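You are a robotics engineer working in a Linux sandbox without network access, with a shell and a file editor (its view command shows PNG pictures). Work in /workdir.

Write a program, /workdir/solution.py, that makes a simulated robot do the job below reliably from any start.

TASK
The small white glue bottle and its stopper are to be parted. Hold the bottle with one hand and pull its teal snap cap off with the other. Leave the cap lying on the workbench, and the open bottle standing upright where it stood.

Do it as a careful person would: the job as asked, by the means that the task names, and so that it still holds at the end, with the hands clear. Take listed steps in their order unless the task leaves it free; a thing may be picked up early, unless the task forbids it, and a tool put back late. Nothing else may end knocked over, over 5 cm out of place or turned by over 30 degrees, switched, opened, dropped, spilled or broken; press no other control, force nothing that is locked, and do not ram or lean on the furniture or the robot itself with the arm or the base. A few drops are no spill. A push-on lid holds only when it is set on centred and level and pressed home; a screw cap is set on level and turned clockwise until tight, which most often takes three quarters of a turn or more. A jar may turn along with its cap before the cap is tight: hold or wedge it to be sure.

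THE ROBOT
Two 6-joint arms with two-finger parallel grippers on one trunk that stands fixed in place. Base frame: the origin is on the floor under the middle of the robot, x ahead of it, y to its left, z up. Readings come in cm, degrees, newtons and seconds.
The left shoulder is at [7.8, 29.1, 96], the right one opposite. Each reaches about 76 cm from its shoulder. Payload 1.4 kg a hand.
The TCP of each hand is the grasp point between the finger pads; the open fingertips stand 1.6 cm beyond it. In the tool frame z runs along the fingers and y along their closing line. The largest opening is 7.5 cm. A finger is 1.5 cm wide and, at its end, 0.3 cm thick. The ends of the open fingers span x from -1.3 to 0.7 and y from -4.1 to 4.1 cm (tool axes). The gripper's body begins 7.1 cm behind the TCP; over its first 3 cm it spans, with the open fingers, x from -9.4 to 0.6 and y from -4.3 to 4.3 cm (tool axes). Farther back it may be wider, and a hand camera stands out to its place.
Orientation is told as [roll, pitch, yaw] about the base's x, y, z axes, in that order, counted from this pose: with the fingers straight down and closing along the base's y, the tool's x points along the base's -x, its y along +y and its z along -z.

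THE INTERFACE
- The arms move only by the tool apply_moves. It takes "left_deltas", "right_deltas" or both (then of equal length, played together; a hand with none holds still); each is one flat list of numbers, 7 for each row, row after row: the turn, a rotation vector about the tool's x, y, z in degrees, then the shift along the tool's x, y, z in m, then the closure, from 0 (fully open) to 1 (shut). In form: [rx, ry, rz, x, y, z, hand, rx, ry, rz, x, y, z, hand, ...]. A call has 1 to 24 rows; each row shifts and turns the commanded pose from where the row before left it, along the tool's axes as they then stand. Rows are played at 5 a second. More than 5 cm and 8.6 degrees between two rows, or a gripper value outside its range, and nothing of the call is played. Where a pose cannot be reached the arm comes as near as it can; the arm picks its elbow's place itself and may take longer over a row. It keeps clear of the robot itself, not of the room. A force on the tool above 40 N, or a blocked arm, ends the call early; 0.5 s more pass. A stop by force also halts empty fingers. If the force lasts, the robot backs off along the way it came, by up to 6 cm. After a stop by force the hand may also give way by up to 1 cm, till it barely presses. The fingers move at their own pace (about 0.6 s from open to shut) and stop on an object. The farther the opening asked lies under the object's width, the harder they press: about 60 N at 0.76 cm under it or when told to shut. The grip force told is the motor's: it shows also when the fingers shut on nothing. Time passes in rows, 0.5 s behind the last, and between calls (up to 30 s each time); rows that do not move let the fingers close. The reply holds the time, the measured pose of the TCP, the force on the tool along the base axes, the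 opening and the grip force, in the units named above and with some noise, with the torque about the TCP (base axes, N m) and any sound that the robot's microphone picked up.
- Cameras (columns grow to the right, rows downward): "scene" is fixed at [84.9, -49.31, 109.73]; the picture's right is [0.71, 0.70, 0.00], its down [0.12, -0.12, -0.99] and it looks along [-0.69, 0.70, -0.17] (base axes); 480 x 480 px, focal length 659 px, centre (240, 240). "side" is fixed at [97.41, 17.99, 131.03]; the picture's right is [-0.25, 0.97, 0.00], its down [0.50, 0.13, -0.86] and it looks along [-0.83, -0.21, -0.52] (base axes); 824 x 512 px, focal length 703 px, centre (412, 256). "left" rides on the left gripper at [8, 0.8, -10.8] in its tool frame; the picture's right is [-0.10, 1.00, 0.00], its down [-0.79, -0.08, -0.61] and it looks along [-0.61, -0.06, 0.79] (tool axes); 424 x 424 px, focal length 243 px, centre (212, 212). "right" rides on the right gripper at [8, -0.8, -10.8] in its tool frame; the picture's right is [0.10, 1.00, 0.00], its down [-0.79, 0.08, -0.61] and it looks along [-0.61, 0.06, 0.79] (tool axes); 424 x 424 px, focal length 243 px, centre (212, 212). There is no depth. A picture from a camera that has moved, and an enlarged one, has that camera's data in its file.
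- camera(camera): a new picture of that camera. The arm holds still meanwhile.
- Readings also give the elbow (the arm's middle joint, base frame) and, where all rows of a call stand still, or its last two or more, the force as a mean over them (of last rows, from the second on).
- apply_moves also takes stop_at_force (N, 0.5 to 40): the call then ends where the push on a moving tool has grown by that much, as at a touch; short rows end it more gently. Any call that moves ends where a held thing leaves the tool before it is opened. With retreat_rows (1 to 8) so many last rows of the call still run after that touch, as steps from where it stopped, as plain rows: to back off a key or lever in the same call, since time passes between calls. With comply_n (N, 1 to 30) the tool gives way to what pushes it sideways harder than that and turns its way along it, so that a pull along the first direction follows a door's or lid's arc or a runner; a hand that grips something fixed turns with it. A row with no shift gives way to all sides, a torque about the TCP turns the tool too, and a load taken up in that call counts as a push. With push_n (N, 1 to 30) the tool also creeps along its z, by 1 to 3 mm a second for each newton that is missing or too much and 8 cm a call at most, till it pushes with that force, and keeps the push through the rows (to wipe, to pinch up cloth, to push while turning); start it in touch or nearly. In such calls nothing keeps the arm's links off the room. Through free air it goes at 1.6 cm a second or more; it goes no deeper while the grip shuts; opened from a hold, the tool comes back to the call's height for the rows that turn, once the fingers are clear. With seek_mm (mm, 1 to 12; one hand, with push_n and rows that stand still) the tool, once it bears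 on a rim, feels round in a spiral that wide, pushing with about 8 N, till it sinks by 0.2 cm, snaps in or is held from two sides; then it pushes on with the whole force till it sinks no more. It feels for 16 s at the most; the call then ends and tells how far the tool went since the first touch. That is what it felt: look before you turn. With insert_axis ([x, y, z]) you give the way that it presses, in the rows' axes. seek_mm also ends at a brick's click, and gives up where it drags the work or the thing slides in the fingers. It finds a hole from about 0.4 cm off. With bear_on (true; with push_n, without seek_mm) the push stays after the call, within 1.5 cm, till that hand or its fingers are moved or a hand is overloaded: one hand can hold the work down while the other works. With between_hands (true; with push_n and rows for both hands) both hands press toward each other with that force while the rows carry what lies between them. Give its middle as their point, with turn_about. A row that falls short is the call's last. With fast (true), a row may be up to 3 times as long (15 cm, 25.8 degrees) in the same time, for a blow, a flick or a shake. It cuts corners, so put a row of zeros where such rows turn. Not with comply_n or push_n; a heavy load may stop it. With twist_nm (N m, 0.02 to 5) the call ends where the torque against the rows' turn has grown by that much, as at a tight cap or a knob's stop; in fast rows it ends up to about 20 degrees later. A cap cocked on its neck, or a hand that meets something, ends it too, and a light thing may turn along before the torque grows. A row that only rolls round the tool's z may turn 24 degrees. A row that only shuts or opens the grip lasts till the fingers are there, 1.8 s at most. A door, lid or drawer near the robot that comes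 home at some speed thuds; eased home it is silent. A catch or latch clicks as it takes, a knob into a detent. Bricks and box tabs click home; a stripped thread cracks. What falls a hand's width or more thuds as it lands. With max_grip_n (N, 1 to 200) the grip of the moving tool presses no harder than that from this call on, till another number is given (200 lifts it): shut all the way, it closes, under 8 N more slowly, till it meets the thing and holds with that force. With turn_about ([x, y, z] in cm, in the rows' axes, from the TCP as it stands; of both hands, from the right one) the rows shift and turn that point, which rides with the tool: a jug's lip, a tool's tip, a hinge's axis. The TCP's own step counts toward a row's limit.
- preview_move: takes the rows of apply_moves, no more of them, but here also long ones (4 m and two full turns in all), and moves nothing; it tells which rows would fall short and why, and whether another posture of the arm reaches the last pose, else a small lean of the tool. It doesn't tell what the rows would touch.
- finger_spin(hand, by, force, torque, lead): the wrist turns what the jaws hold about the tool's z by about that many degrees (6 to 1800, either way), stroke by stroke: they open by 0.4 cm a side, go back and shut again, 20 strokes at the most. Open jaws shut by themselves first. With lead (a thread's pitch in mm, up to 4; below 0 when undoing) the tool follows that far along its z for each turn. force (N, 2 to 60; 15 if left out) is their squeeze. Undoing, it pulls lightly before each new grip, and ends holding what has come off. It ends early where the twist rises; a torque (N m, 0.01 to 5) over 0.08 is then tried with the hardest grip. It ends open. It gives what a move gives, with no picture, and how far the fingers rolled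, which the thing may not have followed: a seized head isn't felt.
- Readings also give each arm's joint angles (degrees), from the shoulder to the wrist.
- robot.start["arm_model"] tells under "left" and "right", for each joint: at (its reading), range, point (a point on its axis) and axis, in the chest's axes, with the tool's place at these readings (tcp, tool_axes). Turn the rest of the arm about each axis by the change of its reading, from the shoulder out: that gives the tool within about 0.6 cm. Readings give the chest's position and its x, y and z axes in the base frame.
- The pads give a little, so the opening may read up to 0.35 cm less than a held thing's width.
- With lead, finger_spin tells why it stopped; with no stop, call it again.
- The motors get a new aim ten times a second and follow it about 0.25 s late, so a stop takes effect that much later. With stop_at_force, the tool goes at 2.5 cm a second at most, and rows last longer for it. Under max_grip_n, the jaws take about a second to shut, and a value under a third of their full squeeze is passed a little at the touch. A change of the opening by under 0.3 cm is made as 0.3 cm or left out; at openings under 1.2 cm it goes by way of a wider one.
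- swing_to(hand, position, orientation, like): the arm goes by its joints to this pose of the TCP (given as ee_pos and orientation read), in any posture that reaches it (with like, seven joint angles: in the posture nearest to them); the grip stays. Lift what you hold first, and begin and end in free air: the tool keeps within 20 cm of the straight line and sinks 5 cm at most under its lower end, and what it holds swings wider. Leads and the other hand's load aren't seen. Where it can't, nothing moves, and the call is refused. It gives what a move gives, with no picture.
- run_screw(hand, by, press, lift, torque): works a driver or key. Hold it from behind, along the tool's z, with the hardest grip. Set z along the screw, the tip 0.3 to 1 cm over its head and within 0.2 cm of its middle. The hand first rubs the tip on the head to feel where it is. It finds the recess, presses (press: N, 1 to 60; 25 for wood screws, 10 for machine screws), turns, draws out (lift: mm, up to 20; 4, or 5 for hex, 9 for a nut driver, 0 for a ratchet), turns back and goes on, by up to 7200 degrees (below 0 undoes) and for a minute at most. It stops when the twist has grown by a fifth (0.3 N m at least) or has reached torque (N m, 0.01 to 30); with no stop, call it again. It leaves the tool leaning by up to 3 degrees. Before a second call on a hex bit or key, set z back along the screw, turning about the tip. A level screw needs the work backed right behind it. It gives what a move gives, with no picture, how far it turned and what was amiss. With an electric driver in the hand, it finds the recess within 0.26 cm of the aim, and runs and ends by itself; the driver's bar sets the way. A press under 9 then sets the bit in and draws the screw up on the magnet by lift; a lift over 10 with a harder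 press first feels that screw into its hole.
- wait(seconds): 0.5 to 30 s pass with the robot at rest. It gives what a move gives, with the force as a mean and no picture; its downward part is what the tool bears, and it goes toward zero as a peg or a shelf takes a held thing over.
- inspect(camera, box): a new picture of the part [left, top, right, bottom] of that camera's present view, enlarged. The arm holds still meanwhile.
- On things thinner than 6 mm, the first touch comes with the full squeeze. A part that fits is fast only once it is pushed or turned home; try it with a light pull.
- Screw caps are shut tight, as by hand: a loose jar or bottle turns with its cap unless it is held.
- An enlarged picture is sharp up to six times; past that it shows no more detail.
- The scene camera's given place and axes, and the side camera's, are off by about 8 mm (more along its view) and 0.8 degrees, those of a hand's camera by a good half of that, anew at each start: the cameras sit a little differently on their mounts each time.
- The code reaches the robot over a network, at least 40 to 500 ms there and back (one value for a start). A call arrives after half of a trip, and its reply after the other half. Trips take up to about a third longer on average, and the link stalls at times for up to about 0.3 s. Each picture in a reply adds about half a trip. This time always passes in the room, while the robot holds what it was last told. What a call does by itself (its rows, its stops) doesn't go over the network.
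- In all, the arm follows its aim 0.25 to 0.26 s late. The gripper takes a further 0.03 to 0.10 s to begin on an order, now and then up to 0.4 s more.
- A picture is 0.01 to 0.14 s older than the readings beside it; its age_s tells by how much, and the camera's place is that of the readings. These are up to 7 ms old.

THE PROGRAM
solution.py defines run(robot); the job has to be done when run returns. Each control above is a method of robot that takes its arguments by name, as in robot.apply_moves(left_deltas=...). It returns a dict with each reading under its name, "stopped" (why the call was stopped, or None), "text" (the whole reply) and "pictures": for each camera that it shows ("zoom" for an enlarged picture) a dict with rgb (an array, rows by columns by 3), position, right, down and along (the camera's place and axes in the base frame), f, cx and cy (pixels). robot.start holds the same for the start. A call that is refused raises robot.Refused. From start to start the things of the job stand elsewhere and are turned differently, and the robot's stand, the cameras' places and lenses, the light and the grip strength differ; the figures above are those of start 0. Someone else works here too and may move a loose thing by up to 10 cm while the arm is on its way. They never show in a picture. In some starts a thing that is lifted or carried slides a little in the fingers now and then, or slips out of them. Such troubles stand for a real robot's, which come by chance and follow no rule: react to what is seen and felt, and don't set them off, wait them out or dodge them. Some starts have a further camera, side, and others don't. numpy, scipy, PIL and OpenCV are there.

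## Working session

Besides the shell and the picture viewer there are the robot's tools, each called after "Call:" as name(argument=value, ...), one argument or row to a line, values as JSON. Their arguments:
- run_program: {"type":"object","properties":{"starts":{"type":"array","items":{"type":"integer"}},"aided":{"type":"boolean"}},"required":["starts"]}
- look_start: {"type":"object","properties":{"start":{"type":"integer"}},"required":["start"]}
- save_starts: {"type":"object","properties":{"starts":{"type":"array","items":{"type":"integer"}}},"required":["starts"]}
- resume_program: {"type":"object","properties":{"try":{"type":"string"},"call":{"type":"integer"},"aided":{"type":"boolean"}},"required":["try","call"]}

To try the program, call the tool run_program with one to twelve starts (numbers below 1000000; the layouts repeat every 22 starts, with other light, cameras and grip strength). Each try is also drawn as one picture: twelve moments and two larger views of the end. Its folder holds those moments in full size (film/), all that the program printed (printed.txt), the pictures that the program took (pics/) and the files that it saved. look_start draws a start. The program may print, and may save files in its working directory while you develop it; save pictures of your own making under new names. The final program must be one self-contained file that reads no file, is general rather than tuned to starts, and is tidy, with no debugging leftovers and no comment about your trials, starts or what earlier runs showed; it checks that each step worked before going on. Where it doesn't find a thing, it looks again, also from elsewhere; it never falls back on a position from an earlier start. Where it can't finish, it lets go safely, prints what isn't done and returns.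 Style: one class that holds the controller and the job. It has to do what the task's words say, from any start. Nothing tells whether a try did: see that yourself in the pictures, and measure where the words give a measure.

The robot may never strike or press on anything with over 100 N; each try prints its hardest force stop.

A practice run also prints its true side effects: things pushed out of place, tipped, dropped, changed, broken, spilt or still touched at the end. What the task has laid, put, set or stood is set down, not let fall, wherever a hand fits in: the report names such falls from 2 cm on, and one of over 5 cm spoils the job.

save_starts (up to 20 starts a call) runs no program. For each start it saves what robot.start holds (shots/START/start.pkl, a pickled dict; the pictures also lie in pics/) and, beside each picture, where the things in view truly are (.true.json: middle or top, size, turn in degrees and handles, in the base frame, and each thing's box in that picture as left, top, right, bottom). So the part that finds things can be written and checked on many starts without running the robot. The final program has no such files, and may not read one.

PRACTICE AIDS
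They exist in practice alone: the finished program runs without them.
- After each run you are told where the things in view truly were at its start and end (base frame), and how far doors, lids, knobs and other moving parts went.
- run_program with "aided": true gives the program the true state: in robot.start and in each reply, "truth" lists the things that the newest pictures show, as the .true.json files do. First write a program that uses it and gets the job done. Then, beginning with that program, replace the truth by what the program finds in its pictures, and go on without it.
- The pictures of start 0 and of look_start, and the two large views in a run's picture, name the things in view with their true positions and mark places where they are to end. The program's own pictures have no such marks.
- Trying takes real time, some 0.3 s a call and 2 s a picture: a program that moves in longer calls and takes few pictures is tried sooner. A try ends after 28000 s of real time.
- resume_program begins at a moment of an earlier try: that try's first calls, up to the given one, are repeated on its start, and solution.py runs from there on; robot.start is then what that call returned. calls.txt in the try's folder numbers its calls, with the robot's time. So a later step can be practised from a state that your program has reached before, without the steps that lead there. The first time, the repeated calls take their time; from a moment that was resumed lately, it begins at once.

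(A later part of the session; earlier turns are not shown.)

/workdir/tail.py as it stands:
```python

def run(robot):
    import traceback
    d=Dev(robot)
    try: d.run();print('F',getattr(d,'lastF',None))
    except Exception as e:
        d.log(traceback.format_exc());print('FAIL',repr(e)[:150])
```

View /workdir/pics/a.png

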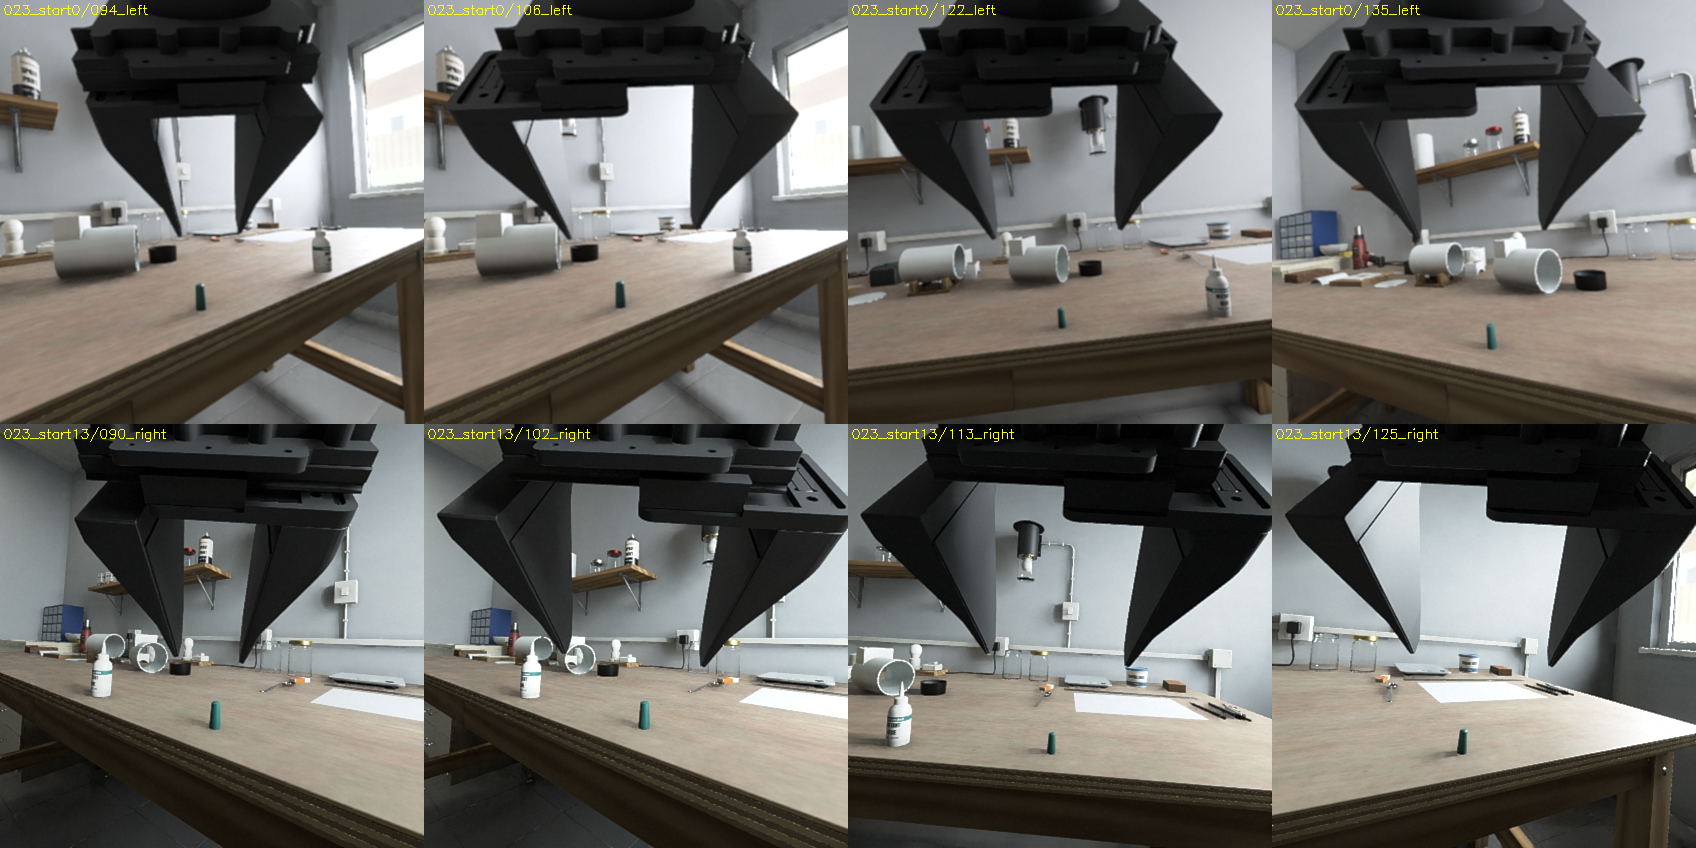

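```bash
cd /workdir && wc -l core.py dev.py tail.py fault.py && cat core.py
```

```text
  814 core.py
   53 dev.py
    7 tail.py
   53 fault.py
  927 total
"""Hold the glue bottle with one hand and pull its cap off with the other."""
import cv2
import numpy as np
from scipy.spatial.transform import Rotation

UP = np.array([0.0, 0.0, 1.0])
SIDE = {"left": 1, "right": -1}
OTHER = {"left": "right", "right": "left"}
FINGERS_DOWN = np.diag([-1.0, 1.0, -1.0])
FULL_GAP = 7.5
FINGERTIP = np.array([0.4, 3.9, 1.4])
CAMERA_BOX = np.array([(x, y, z) for x in (7.4, 10.2) for y in (-1.9, 1.9) for z in (-13.4, -10.6)])
JOINT_STIFFNESS = np.array([80, 80, np.inf, 80, 10, 10, 10])
JOINT_GIVE = 24.5

BODY = np.array([(0, 1.3), (0.15, 1.4), (4.6, 1.4), (4.95, 1.32), (5.2, 1.18),
                 (5.45, 0.94), (5.6, 0.8), (6.45, 0.8), (6.6, 0.45)])
CAP = np.array([(6.601, 0.59), (9.22, 0.455), (9.4, 0.28)])
BAND = (3.37, 4.0)
CAP_HEIGHTS = (7.1, 7.6, 8.1, 8.6)
WIDTH = {"bottle": 2.65, "cap": 1.22}
OPENING = {"bottle": FULL_GAP, "cap": 3.4}

AHEAD = np.array([62.0, 0.0, -18.0])
WORK_DEPTH = 3.8
LAY_DEPTH = 4.0
HOLD_PITCHES = range(90, 78, -2)
PULL_PITCHES = (72, 69, 75)
CARRY_PITCHES = range(48, 78, 2)
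LAY_PITCHES = range(22, 56, 2)
EFFORTS = [(force, 0) for force in range(3, 20, 2)] + [(20, 8), (20, -8), (22, 10), (22, -10)]
APPROACH = [(8.4, 6.5, 4.5), (6.0, 3.0, 2.5)] + 3 * [(4.6, 0.5, 2.5)]
HOLD_HEIGHT, PULL_HEIGHT, CARRY_HEIGHT = 2.0, 8.2, 4.3


def unit(v):
    return v / np.linalg.norm(v, axis=-1, keepdims=True)


def turn(rotvec):
    return Rotation.from_rotvec(rotvec).as_matrix()


def rotvec(matrix):
    return Rotation.from_matrix(matrix).as_rotvec()


def levelling(up):
    """The smallest rotation that takes the base's z to `up`."""
    return Rotation.align_vectors([up], [UP])[0].as_matrix()


def direction(heading):
    return np.array([np.cos(np.radians(heading)), np.sin(np.radians(heading)), 0.0])


def attitude(heading, pitch):
    """Tool axes with a level closing line; pitch 0 points down, 90 along the heading."""
    return turn(np.radians(heading) * UP) @ turn([0, -np.radians(pitch), 0]) @ FINGERS_DOWN


def view_axes(pic):
    return np.array([pic["right"], pic["down"], pic["along"]])


def project(pic, points):
    q = (points - pic["position"]) @ view_axes(pic).T
    return q[..., :2] / np.maximum(q[..., 2:], 1e-3) * pic["f"] + [pic["cx"] - 0.5, pic["cy"] - 0.5]


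def ray(pic, uv):
    uv = (np.asarray(uv, float) - [pic["cx"] - 0.5, pic["cy"] - 0.5]) / pic["f"]
    return unit(np.concatenate([uv, np.ones_like(uv[..., :1])], -1) @ view_axes(pic))


def in_view(pic, uv, margin=3):
    height, width = pic["rgb"].shape[:2]
    return ((uv > margin) & (uv < np.array([width, height]) - 1 - margin)).all(-1)


def sample(image, uv):
    """Interpolated image values on a (rows, columns, 2) grid of pixel positions."""
    return cv2.remap(image, uv.astype(np.float32), None, cv2.INTER_LINEAR,
                     borderMode=cv2.BORDER_REPLICATE)


class Uncapper:
    def __init__(self, robot):
        self.robot = robot
        self.state = robot.start
        self.arms = robot.start["arm_model"]
        self.first_pose = {hand: self.tool(hand) for hand in SIDE}
        self.aim = dict(self.first_pose)
        self.closure = {hand: 0.0 for hand in SIDE}
        self.mount = {hand: np.zeros(3) for hand in SIDE}
        self.views = dict(robot.start["pictures"])
        self.foot = {}
        self.up = {name: UP for name in self.views}
        self.capped = True
        self.calibrated = set()
        self.puller, self.holder = SIDE
        self.rough = np.array(self.state["chest position"]) + AHEAD
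        self.depth, self.square = 0.0, 0.0
        self.held = {}
        self.home = None
        self.cap_spot = None
        self.laid = None

    # ---- arms ----

    def tool(self, hand):
        angles = Rotation.from_euler("xyz", self.state[hand + "_orientation"], degrees=True)
        return np.array(self.state[hand + "_ee_pos"], float), angles.as_matrix() @ FINGERS_DOWN

    def gap(self, hand):
        return self.state[hand + "_finger_gap"]

    def shoulder(self, hand):
        return np.array(self.state["chest position"]) + [6.0, 30.0 * SIDE[hand], 0.0]

    def bearing(self, hand, point):
        x, y, _ = point - self.shoulder(hand)
        return np.degrees(np.arctan2(y, x))

    def reaches(self, hand, position, axes, spare=0.8):
        upper, fore, crank = 26.4, 25.2, np.radians(13.8)
        wrist = position + axes @ [-4.4, 0, -16.6] - self.shoulder(hand)
        out = unit(wrist * [1, 1, 0])
        link = unit(np.array([axes[:, 2] @ out, axes[2, 2]]))
        span = np.array([wrist @ out - 2.0, wrist[2]]) - 7.4 * link
        length = np.linalg.norm(span)
        if length > 51.3 - spare:
            return False
        bend = np.arccos((length ** 2 + fore ** 2 - upper ** 2) / (2 * length * fore))
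        pitch = np.arctan2(span[1], span[0]) - bend - crank - np.arctan2(link[1], link[0])
        return abs(np.degrees(pitch)) < 86

    def chain(self, hand, angles):
        """The tool's pose and the joints' points and axes at those joint angles."""
        model = self.arms[hand]
        origin, axes = np.array(self.state["chest position"]), np.array(self.state["chest axes"]).T
        pivots, spins = [], []
        for point, axis, angle in zip(model["point"], model["axis"], angles - model["at"]):
            pivots.append(origin + axes @ point)
            spins.append(axes @ axis)
            step = turn(np.radians(angle) * np.array(axis))
            origin, axes = pivots[-1] - axes @ step @ point, axes @ step
        return origin + axes @ model["tcp"], axes @ np.array(model["tool_axes"]).T, np.array(pivots), np.array(spins)

    def spring(self, hand):
        """A function that gives the command under which the arm, held where it is, pulls up with some newtons."""
        angles = np.array(self.state[hand + "_joint angles"])
        aim, aim_axes = self.aim[hand]
        position, axes, pivots, spins = self.chain(hand, angles)
        give = np.degrees(np.cross(spins, position - pivots) @ UP / 100 / JOINT_STIFFNESS)
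        most = JOINT_GIVE / np.abs(give).max()
        limits = np.array(self.arms[hand]["range"]).T

        def command(force):
            bent, bent_axes = self.chain(hand, np.clip(angles + give * np.clip(force, -most, most), *limits))[:2]
            return aim + bent - position, bent_axes @ axes.T @ aim_axes
        return command

    def move(self, goals, step=2.5, degrees=6.0, **options):
        """Take the commanded poses to the goals along straight lines."""
        count = 1
        for hand, (position, axes) in goals.items():
            start, start_axes = self.aim[hand]
            count = max(count, np.linalg.norm(position - start) / step,
                        np.degrees(np.linalg.norm(rotvec(start_axes.T @ axes))) / degrees)
        count = int(np.ceil(count))
        rows = {}
        for hand, (position, axes) in goals.items():
            start, start_axes = self.aim[hand]
            spin, shift = rotvec(start_axes.T @ axes) / count, (position - start) / count / 100
            rows[hand] = [[*np.degrees(spin), *shift @ start_axes @ turn(spin * i), self.closure[hand]]
                          for i in range(count)] + [[0] * 6 + [self.closure[hand]]]
        for first in range(0, count + 1, 24):
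            deltas = {hand + "_deltas": np.ravel(rows[hand][first:first + 24]).tolist() for hand in rows}
            self.state = self.robot.apply_moves(**deltas, **options)
            if self.state["stopped"]:
                self.aim.update({hand: self.tool(hand) for hand in goals})
                raise RuntimeError(self.state["stopped"])
        self.aim.update(goals)

    def shift(self, hand, offset, **options):
        position, axes = self.aim[hand]
        self.move({hand: (position + offset, axes)}, **options)

    def place(self, hand, position, axes, tolerance=0.2, tries=4, **options):
        """Bring the measured pose to the goal, making up for the joints' give."""
        if np.linalg.norm(self.tool(hand)[0] - self.aim[hand][0]) > 3:
            self.aim[hand] = self.tool(hand)
        for _ in range(tries):
            now, now_axes = self.tool(hand)
            if np.linalg.norm(position - now) < tolerance and np.linalg.norm(rotvec(axes @ now_axes.T)) < 0.025:
                break
            aim, aim_axes = self.aim[hand]
            self.move({hand: (aim + position - now, axes @ now_axes.T @ aim_axes)}, **options)

    def fingers(self, hand, gap, force=30):
        self.closure[hand] = 1 - gap / FULL_GAP
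        self.move({hand: self.aim[hand]}, max_grip_n=force)

    def touch_down(self, hand):
        """Lower the hand in small steps until it stops following them."""
        heights = [self.tool(hand)[0][2]]
        for _ in range(18):
            self.shift(hand, -0.7 * UP)
            heights.append(self.tool(hand)[0][2])
            if len(heights) > 5 and heights[-4] - heights[-1] < 0.45:
                self.shift(hand, 1.4 * UP)
                return
        raise RuntimeError("the bench was not felt")

    # ---- pictures ----

    def picture(self, camera, box=None):
        if box is None:
            pic = self.robot.camera(camera=camera)["pictures"][camera]
        else:
            pic = self.robot.inspect(camera=camera, box=[int(v) for v in box])["pictures"]["zoom"]
        return self.developed(camera, pic)

    def developed(self, camera, pic):
        pic = dict(pic)
        if camera in SIDE:
            pic["position"] = pic["position"] + self.tool(camera)[1] @ self.mount[camera]
        image = cv2.GaussianBlur(pic["rgb"].astype(np.float32), (0, 0), 0.8)
        r, g, b = image.transpose(2, 0, 1)
        pic["teal"] = (g - r - np.maximum(0, b - g) - 0.5 * np.maximum(0, r - b)) / (g + 12)
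        pic["soft"] = np.sqrt(image + 8)
        pic["grey"] = image.mean(2)
        return pic

    def close_up(self, camera, point, radius):
        """An enlarged picture of the ball of that radius about the point."""
        view = self.views[camera]
        if camera in SIDE:
            (first, first_axes), (position, axes) = self.first_pose[camera], self.tool(camera)
            point = first + first_axes @ axes.T @ (point - position)
        size = np.array(view["rgb"].shape[1::-1])
        depth = max((point - view["position"]) @ view["along"], 5.0)
        half = np.clip(radius * view["f"] / depth, 40, size.min() / 2)
        centre = np.clip(project(view, point), half, size - half)
        return self.picture(camera, [*centre - half, *centre + half])

    def outline(self, pic, foot, axis):
        """The bottle's visible edges: points, outward normals, and which have teal inside."""
        profile = np.vstack([BODY, CAP]) if self.capped else BODY

        def radius(z):
            return np.interp(z, profile[:, 0], profile[:, 1], left=0, right=0)

        def ring(z, r, sign, teal, count, span, middle=0.0):
            return [(z, r, middle + a, 0, sign, teal) for a in np.linspace(-span, span, count)]

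        eye = pic["position"] - foot
        eye_height = eye @ axis
        distance = np.linalg.norm(eye - eye_height * axis)
        front = (eye - eye_height * axis) / distance
        rows = ring(BAND[0], 1.4, -1, 1, 13, 1.1) + ring(BAND[1], 1.4, 1, 1, 13, 1.1)
        rows += ring(0.03, 1.33, -1, 0, 11, 0.9)
        heights = np.r_[0.3:3.2:0.2, 3.5:3.9:0.12, 4.15:5.5:0.15, 5.75:6.4:0.15]
        if self.capped:
            heights = np.r_[heights, 6.8:9.15:0.13]
            top = max(CAP[1:], key=lambda zr: zr[0] + zr[1] * abs(eye_height - 9.3) / distance)
            rows += ring(*CAP[0], -1, 1, 9, 0.9) + ring(*top, 1, 1, 9, 0.7, np.pi * (eye_height > 9.3))
        for z in heights:
            slope = (radius(z + 0.01) - radius(z - 0.01)) / 0.02
            cosine = (radius(z) + slope * (eye_height - z)) / distance
            if abs(cosine) < 0.95:
                teal = z > CAP[0, 0] or BAND[0] < z < BAND[1]
                rows += [(z, radius(z), side * np.arccos(cosine), 1, -slope, teal) for side in (1, -1)]
        z, r, angle, is_flank, rise, teal = np.array(rows, float).T[..., None]
        radial = np.cos(angle) * front + np.sin(angle) * np.cross(axis, front)
        points = foot + z * axis + r * radial
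        sight = unit(points - pic["position"])
        across = np.cross(sight, np.cross(axis, radial))
        across *= np.sign(across @ axis)[:, None] * rise
        normals = np.where(is_flank > 0, radial + rise * axis, across)
        path = points[:, None] - sight[:, None] * np.arange(0.15, 3, 0.15)[:, None] - foot
        path_z = path @ axis
        hidden = np.linalg.norm(path - path_z[..., None] * axis, axis=-1) < radius(path_z) - 0.04
        keep = ~hidden.any(1) & in_view(pic, project(pic, points))
        if eye_height < 0:
            crossing = eye + (points - pic["position"]) * eye_height / (eye_height - z)
            keep &= crossing @ direction(self.square) < -self.depth - 0.2
        if self.holder in self.held:
            keep &= np.abs(z[:, 0] - 3.2) > 1.9
        return points[keep], unit(normals[keep]), teal[keep, 0] > 0

    @staticmethod
    def edge_offsets(pic, points, normals, teal, reach, teal_only):
        """How far (cm) the picture's edge lies outside each outline point, and how clear it is."""
        uv = project(pic, points)
        outward = project(pic, points + 0.01 * normals) - uv
        scale = np.linalg.norm(outward, axis=1) / 0.01
        width = max(reach * np.median(scale), 2.0)
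        steps = np.arange(-np.ceil(width) - 1.5, np.ceil(width) + 1.51, 0.5)
        lines = uv[:, None] + unit(outward)[:, None] * steps[:, None]
        colour, tealness = sample(pic["soft"], lines), sample(pic["teal"], lines)
        contrast = np.linalg.norm(colour[:, 4:] - colour[:, :-4], axis=-1)
        drop = np.maximum(tealness[:, :-4] - tealness[:, 4:], 0)
        edge = 12 * drop if teal_only else np.where(teal[:, None], contrast / 2 + 6 * drop, contrast)
        steps = steps[3:-3]
        peak = (edge[:, 1:-1] >= edge[:, 2:]) & (edge[:, 1:-1] > edge[:, :-2])
        best = np.argmax(peak * np.sqrt(edge[:, 1:-1]) * np.exp(-0.5 * (steps / width) ** 2), 1)
        each = np.arange(len(points))
        a, b, c = (edge[each, best + i] for i in range(3))
        found = peak[each, best]
        fine = found * 0.25 * (a - c) / np.minimum(a - 2 * b + c, -1e-6)
        return (steps[best] + fine) / scale, found * np.minimum(b, 1) ** 2, np.median(scale)

    def fit_bottle(self, pic, foot, up, lean):
        """Draw the bottle's outline onto the picture's edges; gives (score, foot, axis).

        The girth is left partly free, as a brightly lit flank makes the bottle look slimmer.
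        """
        axis, (middle, girth) = up, (5.5, 0.15) if self.capped else (3.5, 0.02)
        for stage, reach in enumerate((0.7, 0.5, 0.3, 0.2, 0.2, 0.14, 0.1, 0.08, 0.08)):
            points, normals, teal = self.outline(pic, foot, axis)
            teal_only = stage < 4
< truncated lines 330-521 >
...)]
        colours = np.array([sample(pic["soft"], project(pic, spot + patch)).reshape(-1, 3) for spot in spots])
        unevenness = np.percentile(np.linalg.norm(colours - np.median(colours, (0, 1)), axis=-1), 97, axis=1)
        stretch = np.linalg.norm(spots - self.shoulder(hand), axis=1)
        return spots[np.argmin(np.maximum(unevenness, 3.0) + 0.1 * stretch)]

    def find_cap(self, hand):
        """Whether the loose cap is seen lying or standing on the bench; None if it is not seen."""
        pic, foot, up = self.picture(hand), self.foot[hand], self.up[hand]
        for pixels in self.teal_patches(pic):
            sight, _, tall, wide = self.extent(pic, pixels, up)
            distance = ((foot - pic["position"]) @ up + 0.6) / min(sight @ up, -1e-3)
            beside_bottle = abs((foot - pic["position"]) @ unit(np.cross(up, sight))) > 1.5
            if beside_bottle and distance < 60 and 0.7 < min(tall, wide) * distance and 1.3 < max(tall, wide) * distance < 4.5:
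                return "standing" if tall > 2.15 * wide else "lying"
        return None

    # ---- the job ----

    def stance(self, hand, heading, pitches, height, back, foot=None):
        """The pose before the bottle with the first pitch that is in reach and keeps the camera off the bench."""
        level = levelling(self.up[hand])
        offset = height * UP - back * direction(heading)
        position = (self.foot[hand] if foot is None else foot) + level @ offset
        depth = self.depth if foot is None else self.depth + (foot - self.foot[hand]) @ direction(self.square)
        for pitch in pitches:
            axes = attitude(heading, pitch)
            camera = offset + CAMERA_BOX @ axes.T
            clear = (camera[:, 2] > 0.6) | (camera @ direction(self.square) < -depth - 0.6)
            if clear.all() and self.reaches(hand, position, level @ axes):
                return position, level @ axes
        return None

    def take_stance(self, hand, *stance, **options):
        pose = self.stance(hand, *stance)
        if pose is None:
            raise RuntimeError("out of reach")
        self.place(hand, *pose, **options)

    def look_from(self, hand, *stance, drift=2.5, **options):
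        """Take up a stance before the bottle and see that it is still there."""
        self.take_stance(hand, *stance, **options)
        off = self.sight(hand)
        if off is None or off > drift:
            raise RuntimeError("the bottle is not where it was last seen")
        return off

    def grasp(self, hand, thing, heading, pitches, height, force):
        """Close in on the bottle, looking at every stage, and grip it at that height."""
        if self.stance(hand, heading, pitches, height, 0.5) is None:
            raise RuntimeError("the " + thing + " is out of reach")
        self.fingers(hand, OPENING[thing])
        for lowest, back, drift in APPROACH:
            if self.look_from(hand, heading, pitches, max(height, lowest), back, drift=drift) < 0.35 and back < 1:
                break
        self.take_stance(hand, heading, pitches, height, 0.5, tries=7)
        self.fingers(hand, 0, force)
        if abs(self.gap(hand) - WIDTH[thing]) > 0.35:
            raise RuntimeError("the fingers did not close on the " + thing)
        self.held[hand] = thing

    def release(self, hand):
        """Open the fingers and take them up and back."""
        position, axes = self.tool(hand)
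        self.fingers(hand, FULL_GAP if self.gap(hand) > 3.6 else OPENING[self.held.get(hand, "cap")])
        self.held.pop(hand, None)
        if position[2] < self.rough[2] + 16:
            heading = np.degrees(np.arctan2(-axes[0, 1], axes[1, 1]))
            pitch = np.clip(np.degrees(np.arccos(-axes[2, 2])), 40, 70)
            self.place(hand, position - 3 * direction(heading) + 3 * UP, axes, tries=1, step=1.5)
            self.place(hand, position - 6 * direction(heading) + 12 * UP, attitude(heading, pitch), tries=1)

    def rest(self, hand, aside=22):
        self.closure[hand] = 0.0
        self.place(hand, self.rough + [-20, aside * SIDE[hand], 22], attitude(0, 22), tries=1)

    def locate(self):
        """Find the bottle from afar: with the fixed cameras, else with the hands' from several places."""
        looks = [(camera, None) for camera in ("scene", "side") if camera in self.views]
        looks += [(hand, swing) for swing in (0, -25, 25) for hand in (self.puller, self.holder)]
        for camera, swing in looks:
            if swing is not None:
                heading = self.bearing(camera, self.rough) + swing
                self.place(camera, self.rough - 20 * direction(heading - swing) + 19 * UP, attitude(heading, 38), tries=1)
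            found = self.scan(camera)
            if found:
                self.rough = self.foot[camera]
                self.foot.update({hand: self.rough for hand in SIDE})
                self.up.update({hand: UP for hand in SIDE})
            if swing is not None:
                self.rest(camera)
            if found:
                return
        raise RuntimeError("the bottle was not found")

    def get_ready(self):
        """Share out the hands and calibrate their cameras."""
        if self.capped and self.home is None:
            self.puller = "left" if self.rough[1] > self.state["chest position"][1] else "right"
            self.holder = OTHER[self.puller]
        for hand in SIDE:
            for aside in (22, 27, 17):
                self.rest(hand, aside)
                if hand in self.calibrated or self.calibrate(hand):
                    self.calibrated.add(hand)
                    break

    def measure(self, hand):
        """See that the bottle stands, and how far it is from the bench's edge."""
        for height, back in ((9.5, 11), (13, 13)):
            self.look_from(hand, self.bearing(hand, self.rough), (54, 62), height, back, drift=8, tries=1)
            edge = self.find_edge(hand, self.foot[hand])
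            if edge is not None:
                self.depth, self.square = edge
                return
        raise RuntimeError("the bench's edge was not found")

    def heading(self, hand):
        return self.square - SIDE[hand] * (40 if hand == self.holder else 65)

    def way_to_edge(self):
        """The least shift that brings the bottle to where the level hand's camera hangs free and both hands reach."""
        inward, aside = direction(self.square), direction(self.square + 90 * SIDE[self.holder])
        for along in range(0, 31, 2):
            for depth in ([self.depth] if self.depth < 5 else []) + [WORK_DEPTH]:
                way = (depth - self.depth) * inward + along * aside
                if all(self.stance(hand, self.heading(hand), pitches, height, 0, self.foot[hand] + way + inward)
                       for hand, pitches, height in ((self.holder, HOLD_PITCHES, HOLD_HEIGHT),
                                                     (self.puller, PULL_PITCHES, PULL_HEIGHT))):
                    return way
        raise RuntimeError("there is no place that both hands reach")

    def carry(self, goal, goal_axes):
        """Carry the gripped bottle just over the bench until the tool is at the goal, and stand it there."""
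        hand = self.puller
        position, axes = self.tool(hand)
        self.shift(hand, 1.0 * UP)
        self.place(hand, position + 1.2 * UP, axes, tolerance=0.4, tries=3, step=0.7)
        self.place(hand, goal + 1.2 * UP, goal_axes, tolerance=0.4, tries=3, step=0.8)
        self.place(hand, goal + 0.2 * UP, goal_axes, tolerance=0.3, tries=3, step=0.5)
        self.stand_bottle(hand)
        way = (self.tool(hand)[0] - position) * [1, 1, 0]
        self.rough = self.rough + way
        self.foot = {camera: foot + way for camera, foot in self.foot.items()}
        self.depth += way @ direction(self.square)
        self.release(hand)

    def stand_bottle(self, hand):
        """Press the held bottle down lightly until the bench bears it."""
        command = self.spring(hand)
        for force in (1, 2, 3, 4, 5, 6):
            height = self.tool(hand)[0][2]
            self.move({hand: command(-force)}, step=0.4)
            if force > 1 and height - self.tool(hand)[0][2] < 0.25:
                self.move({hand: command(1.5 - force)})
                return
        raise RuntimeError("the bench was not felt")

    def fetch(self):
        """Bring the bottle to where both hands can work on it."""
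        for _ in range(3):
            way = self.way_to_edge()
            if not way.any():
                return
            heading = self.bearing(self.puller, self.rough)
            self.grasp(self.puller, "bottle", heading, CARRY_PITCHES, CARRY_HEIGHT, 12)
            position, axes = self.tool(self.puller)
            if self.home is None:
                self.home = position, axes, heading, np.degrees(np.arccos(-axes[:, 2] @ self.up[self.puller]))
            self.carry(position + way, axes)
            self.measure(self.puller)
        raise RuntimeError("the bottle could not be brought within reach of both hands")

    def apart(self):
        return self.tool(self.puller)[0][2] - self.tool(self.holder)[0][2]

    def pull(self):
        """Press the bottle onto the bench and draw the cap up harder and harder until it comes off."""
        holder, puller = self.holder, self.puller
        press, draw = self.spring(holder), self.spring(puller)
        (seat, axes), seated = self.aim[puller], self.apart()
        for force, rock in EFFORTS:
            before = self.apart()
            position, bent = draw(force)
            rocked = turn(np.radians(rock) * direction(self.heading(puller))) @ bent
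            try:
                self.move({holder: press(-force - 2), puller: (position, rocked)}, step=1, degrees=2,
                          max_grip_n=max(20, 12 + 1.5 * force))
            finally:
                self.capped = self.apart() < before + 2.5 and "pop" not in str(self.state.get("heard"))
            if not self.capped:
                self.move({holder: press(-1), puller: (seat + 7 * UP + 2 * direction(self.square), axes)})
                self.capped = self.apart() < seated + 4
                break
        if self.capped:
            self.move({holder: press(0), puller: draw(0)})
            raise RuntimeError("the cap did not come off")

    def lay_cap(self):
        """Stand the cap's rim on the bench, leaning so far that it settles on its side, and let go."""
        hand, heading = self.puller, self.bearing(self.puller, self.cap_spot)
        self.take_stance(hand, heading, LAY_PITCHES, 6, 0, self.cap_spot, tolerance=0.5, tries=2)
        edge = self.find_edge(hand, self.cap_spot)
        if edge is not None and edge[0] < LAY_DEPTH - 0.5:
            self.cap_spot = self.cap_spot + min(LAY_DEPTH - edge[0], 2.5) * direction(self.square)
            self.take_stance(hand, heading, LAY_PITCHES, 6, 0, self.cap_spot, tolerance=0.5, tries=2)
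        self.touch_down(hand)
        self.shift(hand, 1.0 * direction(heading), step=0.5)
        self.laid = self.tool(hand), heading
        self.fingers(hand, 2.2)
        self.held.pop(hand)
        self.shift(hand, 4 * UP, step=0.7)
        self.release(hand)

    def tip_cap(self):
        """Lay down a cap that stayed standing, with a nudge of the fingertips."""
        hand, ((position, axes), heading) = self.puller, self.laid
        axes = turn(np.radians(-12) * axes[:, 1]) @ axes
        self.closure[hand] = 0.92
        for ahead, height in ((-4, 6), (-4, 2.0), (1.5, 2.0), (1.0, 7)):
            self.place(hand, position + ahead * direction(heading) + height * UP, axes, tries=3, step=1.2)

    def uncap(self):
        self.fetch()
        self.rest(self.puller)
        self.cap_spot = self.free_spot(self.puller)
        self.measure(self.holder)
        self.grasp(self.holder, "bottle", self.heading(self.holder), HOLD_PITCHES, HOLD_HEIGHT, 20)
        self.look_from(self.puller, self.heading(self.puller), (70, 60), 10, 11, drift=6, tries=1)
        self.grasp(self.puller, "cap", self.heading(self.puller), PULL_PITCHES, PULL_HEIGHT, 20)
        self.pull()
        self.lay_cap()
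        self.release(self.holder)
        self.rest(self.holder)

    def put_back(self):
        position, axes, heading, pitch = self.home
        self.grasp(self.puller, "bottle", heading, (pitch, pitch + 3, pitch - 3), CARRY_HEIGHT, 12)
        self.carry(position, axes)
        self.home = None

    def check_bottle(self):
        """See that the bottle stands, and whether a cap that seemed to come off is still on."""
        hand = self.puller
        self.measure(hand)
        if not self.capped:
            pic = self.close_up(hand, self.foot[hand] + 4.7 * UP, 8.0)
            self.capped = self.tealness(pic, self.foot[hand], self.up[hand], (6.9, 7.2, 7.5), 0.25) > 0.15

    def check_cap(self):
        """Look for the cap, where it was laid and then more widely; True if it lies on the bench."""
        hand = self.puller
        for heading, height, back in ((-35, 10, 12), (-35, 10, 12), (0, 16, 20), (30, 14, 16), (-60, 14, 10)):
            self.take_stance(hand, self.square + heading * SIDE[hand], (54, 62), height, back, self.cap_spot, tries=1)
            cap = self.find_cap(hand)
            if cap == "lying":
                return True
            if cap == "standing" and self.laid is not None:
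                self.tip_cap()
                self.closure[hand] = 0.0
        return False

    def let_go(self):
        """Set down what is in the air, open both hands and take them away."""
        for hand in (self.puller, self.holder):
            try:
                thing = self.held.get(hand) if self.gap(hand) > 0.8 else None
                if thing == "cap" and not self.capped:
                    self.lay_cap()
                elif thing == "bottle":
                    self.stand_bottle(hand)
                self.release(hand)
                self.rest(hand)
            except (RuntimeError, self.robot.Refused) as trouble:
                print(f"The {hand} hand could not let go as planned: {trouble}")

    def work(self):
        self.locate()
        self.get_ready()
        self.check_bottle()
        if self.capped:
            self.uncap()
            self.check_bottle()
            if self.capped:
                raise RuntimeError("the cap is still on")
        if self.home is not None:
            self.put_back()
            self.measure(self.puller)
        if not self.check_cap():
            print("Not done: the cap is off, but was not seen lying on the bench.")
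        self.rest(self.puller)

    def run(self):
        for _ in range(5):
            try:
                return self.work()
            except (RuntimeError, self.robot.Refused) as trouble:
                print("Setback:", trouble)
                self.let_go()
        print("Not done:", "the cap is still on." if self.capped else "the open bottle was not seen standing in its place.")
```

```bash
cd /workdir && cat dev.py tail.py fault.py; ls; ls runs | tail -30
```

```text
import pickle
np.set_printoptions(precision=2,suppress=True,linewidth=220)
class Dev(Uncapper):
    def __init__(self,robot):
        self.logf=open('log.txt','w');self.n=0;self.data=[]
        super().__init__(robot)
    def log(self,*a): print(*a,file=self.logf,flush=True)
    def rep(self,h,tag):
        p,R=self.tool(h);cp,cR=self.aim[h];l=self.state
        self.log(tag,h[0],'t%.0f'%l['clock'],p,'lag',p-cp,np.round(np.degrees(rotvec(R@cR.T)),1),'F',l[h+'_ft_force'],'gap',l[h+'_finger_gap'],l[h+'_finger_force'],'q5',l[h+'_joint angles'][4],l['stopped'] or '',*[f'{k}:{v}' for k,v in l.items() if 'sound' in k or 'hear' in k])
    def move(self,goals,*a,**k):
        try: super().move(goals,*a,**k)
        finally:
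            for h in goals:self.rep(h,'mv')
    def place(self,hand,position,axes,*a,**k):
        super().place(hand,position,axes,*a,**k);self.log('  placed',self.tool(hand)[0]-position)
    def picture(self,camera,box=None):
        pic=super().picture(camera,box);self.n+=1;pic['n']=self.n;return pic
    def find_bottle(self,camera,pic,near,within):
        f=super().find_bottle(camera,pic,near,within)
        im=pic['rgb'][...,::-1].copy()
        if f is not None:
            P,N,t=self.outline(pic,f[1],f[2])
            for u,tt in zip(project(pic,P),t): cv2.circle(im,tuple(map(int,np.round(u*8))),6,(0,0,255) if tt else (255,0,0),-1,cv2.LINE_AA,3)
        cv2.imwrite('fit_%02d_%s.jpg'%(pic.get('n',0),camera),im[::-1,::-1] if camera in SIDE else im)
        self.data.append(dict(camera=camera,pic={k:v for k,v in pic.items() if k not in('teal','soft','grey')},near=near,within=within,held=dict(self.held),holder=self.holder,depth=self.depth,square=self.square,up=self.up[camera],capped=self.capped,fit=f))
        self.log('FIT',pic.get('n'),camera,None if f is None else ('%.2f'%f[0],f[1],'d',f[1]+5*f[2]-near-5*self.up[camera],np.round(np.degrees(f[2][:2]),1),'teal %.2f %.2f %.2f'%(self.tealness(pic,f[1],f[2],(7.1,7.6,8.1,8.6),.5),self.tealness(pic,f[1],f[2],(3.47,3.9),1.4),self.tealness(pic,f[1],f[2],(4.3,4.6,4.9),1.38))))
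        return f
    def calibrate(self,hand):
        r=super().calibrate(hand);self.log('CAL',hand,r,self.mount[hand]);return r
    def find_edge(self,hand,spot):
        r=super().find_edge(hand,spot);self.log('EDGE',r);return r
    def spring(self,hand):
        f=super().spring(hand)
        def g(F):
            if hand==self.puller and F>0:self.lastF=F
            return f(F)
        return g
    def save(self):
        pickle.dump({k:getattr(self,k) for k in self.__dict__ if k not in('robot','logf','data','views')},open('state.pkl','wb'))

def _wrap(name):
    def f(self,*a,**k):
        self.log('==',name,*[x for x in a if isinstance(x,(str,int,float))])
        if name in('pull','lay_cap','carry'):self.save()
        r=getattr(Uncapper,name)(self,*a,**k)
        if name in('way_to_edge','free_spot','find_cap'):self.log('  ->',r)
        return r
    setattr(Dev,name,f)
for _n in 'locate get_ready way_to_edge free_spot grasp release carry pull lay_cap put_back touch_down let_go check stand_bottle find_cap tip_cap check_bottle check_cap measure'.split():
    if hasattr(Uncapper,_n):_wrap(_n)

def run(robot):
    import traceback
    d=Dev(robot)
    try: d.run();print('F',getattr(d,'lastF',None))
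    except Exception as e:
        d.log(traceback.format_exc());print('FAIL',repr(e)[:150])
FAULTS={0:'stand',1:'stand',2:'drop1',3:'drop2',4:'moved1',5:'moved2',6:'moved3',8:'weak',9:'noscene',10:'slipcap',11:'dropcap',12:'push',7:'push',13:'stand',14:'noscene',15:'drop1',16:'drop2',17:'stand',18:'slipcap',19:'push',20:'noscene',21:'moved3'}
class Faulty(Dev):
    fault=None;carries=0;ingrasp=0
    def hit(self,name):
        if self.fault==name:self.fault=None;self.log('!!! FAULT',name);return True
    def lie(self,d):
        self.rough=self.rough+d;self.foot={k:v+d for k,v in self.foot.items()}
    def locate(self):
        super().locate()
        if self.hit('moved1'):self.lie(np.array([-5,7.5,0]))
    def measure(self,hand):
        if hand==self.holder and self.hit('moved2'):self.lie(np.array([2,-9,0]))
        super().measure(hand)
    def sight(self,camera,*a,**k):
        if camera==self.holder and self.tool(camera)[0][2]<self.foot[camera][2]+7 and self.hit('moved3'):self.lie(np.array([0,7.,0]))
        return super().sight(camera,*a,**k)
    def carry(self,goal,axes):
        self.carries+=1
        if self.hit('drop%d'%self.carries):
            h=self.puller;p,R=self.tool(h);self.shift(h,UP);self.place(h,p+1.2*UP,R,tolerance=.4,tries=3,step=.7)
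            self.closure[h]=.55;self.shift(h,(goal-p)*.5,step=.8);self.fingers(h,0.0 if False else 3.6);raise RuntimeError('injected slip')
        super().carry(goal,axes)
    def pull(self):
        global EFFORTS
        keep=EFFORTS
        if self.hit('weak'):EFFORTS=keep[:3]
        if self.hit('slipcap'):
            self.fingers(self.puller,2.0);self.shift(self.puller,4*UP);self.fingers(self.puller,0);self.capped=False;raise RuntimeError('injected: left the tool')
        try:super().pull()
        finally:EFFORTS=keep
    def lay_cap(self):
        global LAY_PITCHES
        keep=LAY_PITCHES
        if self.hit('dropcap'):
            self.shift(self.puller,(self.cap_spot+8*UP-self.tool(self.puller)[0])*.6);self.fingers(self.puller,2.2);self.fingers(self.puller,0);raise RuntimeError('injected: left the tool')
        if self.hit('stand'):
            h=self.puller;hd=self.bearing(h,self.cap_spot)
            lv=levelling(self.up[h]);self.place(h,self.cap_spot+6*UP,lv@attitude(hd,66),tolerance=.5,tries=2)
            self.touch_down(h);self.laid=self.tool(h),hd;self.fingers(h,2.2);self.held.pop(h);self.shift(h,4*UP,step=.7);self.release(h);return
        super().lay_cap()
def run(robot):
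    import traceback
    s=min(FAULTS,key=lambda s:np.abs(np.array(pickle.load(open('/workdir/shots/%d/start.pkl'%s,'rb'))['pictures']['scene']['position'])-robot.start['pictures']['scene']['position']).sum())
    d=Faulty(robot);d.fault=FAULTS[s];print('fault',s,d.fault)
    try:
        if d.hit('noscene'):d.views.pop('scene');d.views.pop('side',None)
        if d.hit('push'):
            d.locate();d.get_ready();d.measure(d.puller);h=d.puller
            d.grasp(h,'bottle',d.bearing(h,d.rough),CARRY_PITCHES,CARRY_HEIGHT,12);p,R=d.tool(h)
            d.carry(p+[3,7*SIDE[h],0],R);d.rest(h)
        d.run();print('F',getattr(d,'lastF',None))
    except Exception as e:
        d.log(traceback.format_exc());print('FAIL',repr(e)[:150])
clr.py
core.py
core_v0.py
core_v1.py
dev.py
ds.py
exp1.py
exp2.py
exp3.py
exp4.py
exp5.py
exp6.py
fault.py
fits.pkl
g1.py
grip.py
kin.py
lib0.py
mont.py
ov.py
pics
res.json
res.py
res_code.py
rp.py
rp2.py
rp3.py
runs
shots
solution.py
start0
t1.py
t2.py
t3.py
t4.py
tail.py
vis.py
018_start109
018_start110
018_start111
019_start112
019_start113
019_start114
019_start115
019_start116
019_start117
019_start118
019_start119
019_start120
019_start121
019_start122
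019_start123
020_start14
021_start14
022_start14
023_start0
023_start10
023_start11
023_start13
023_start2
023_start3
023_start4
023_start5
023_start6
023_start7
023_start8
023_start9
```

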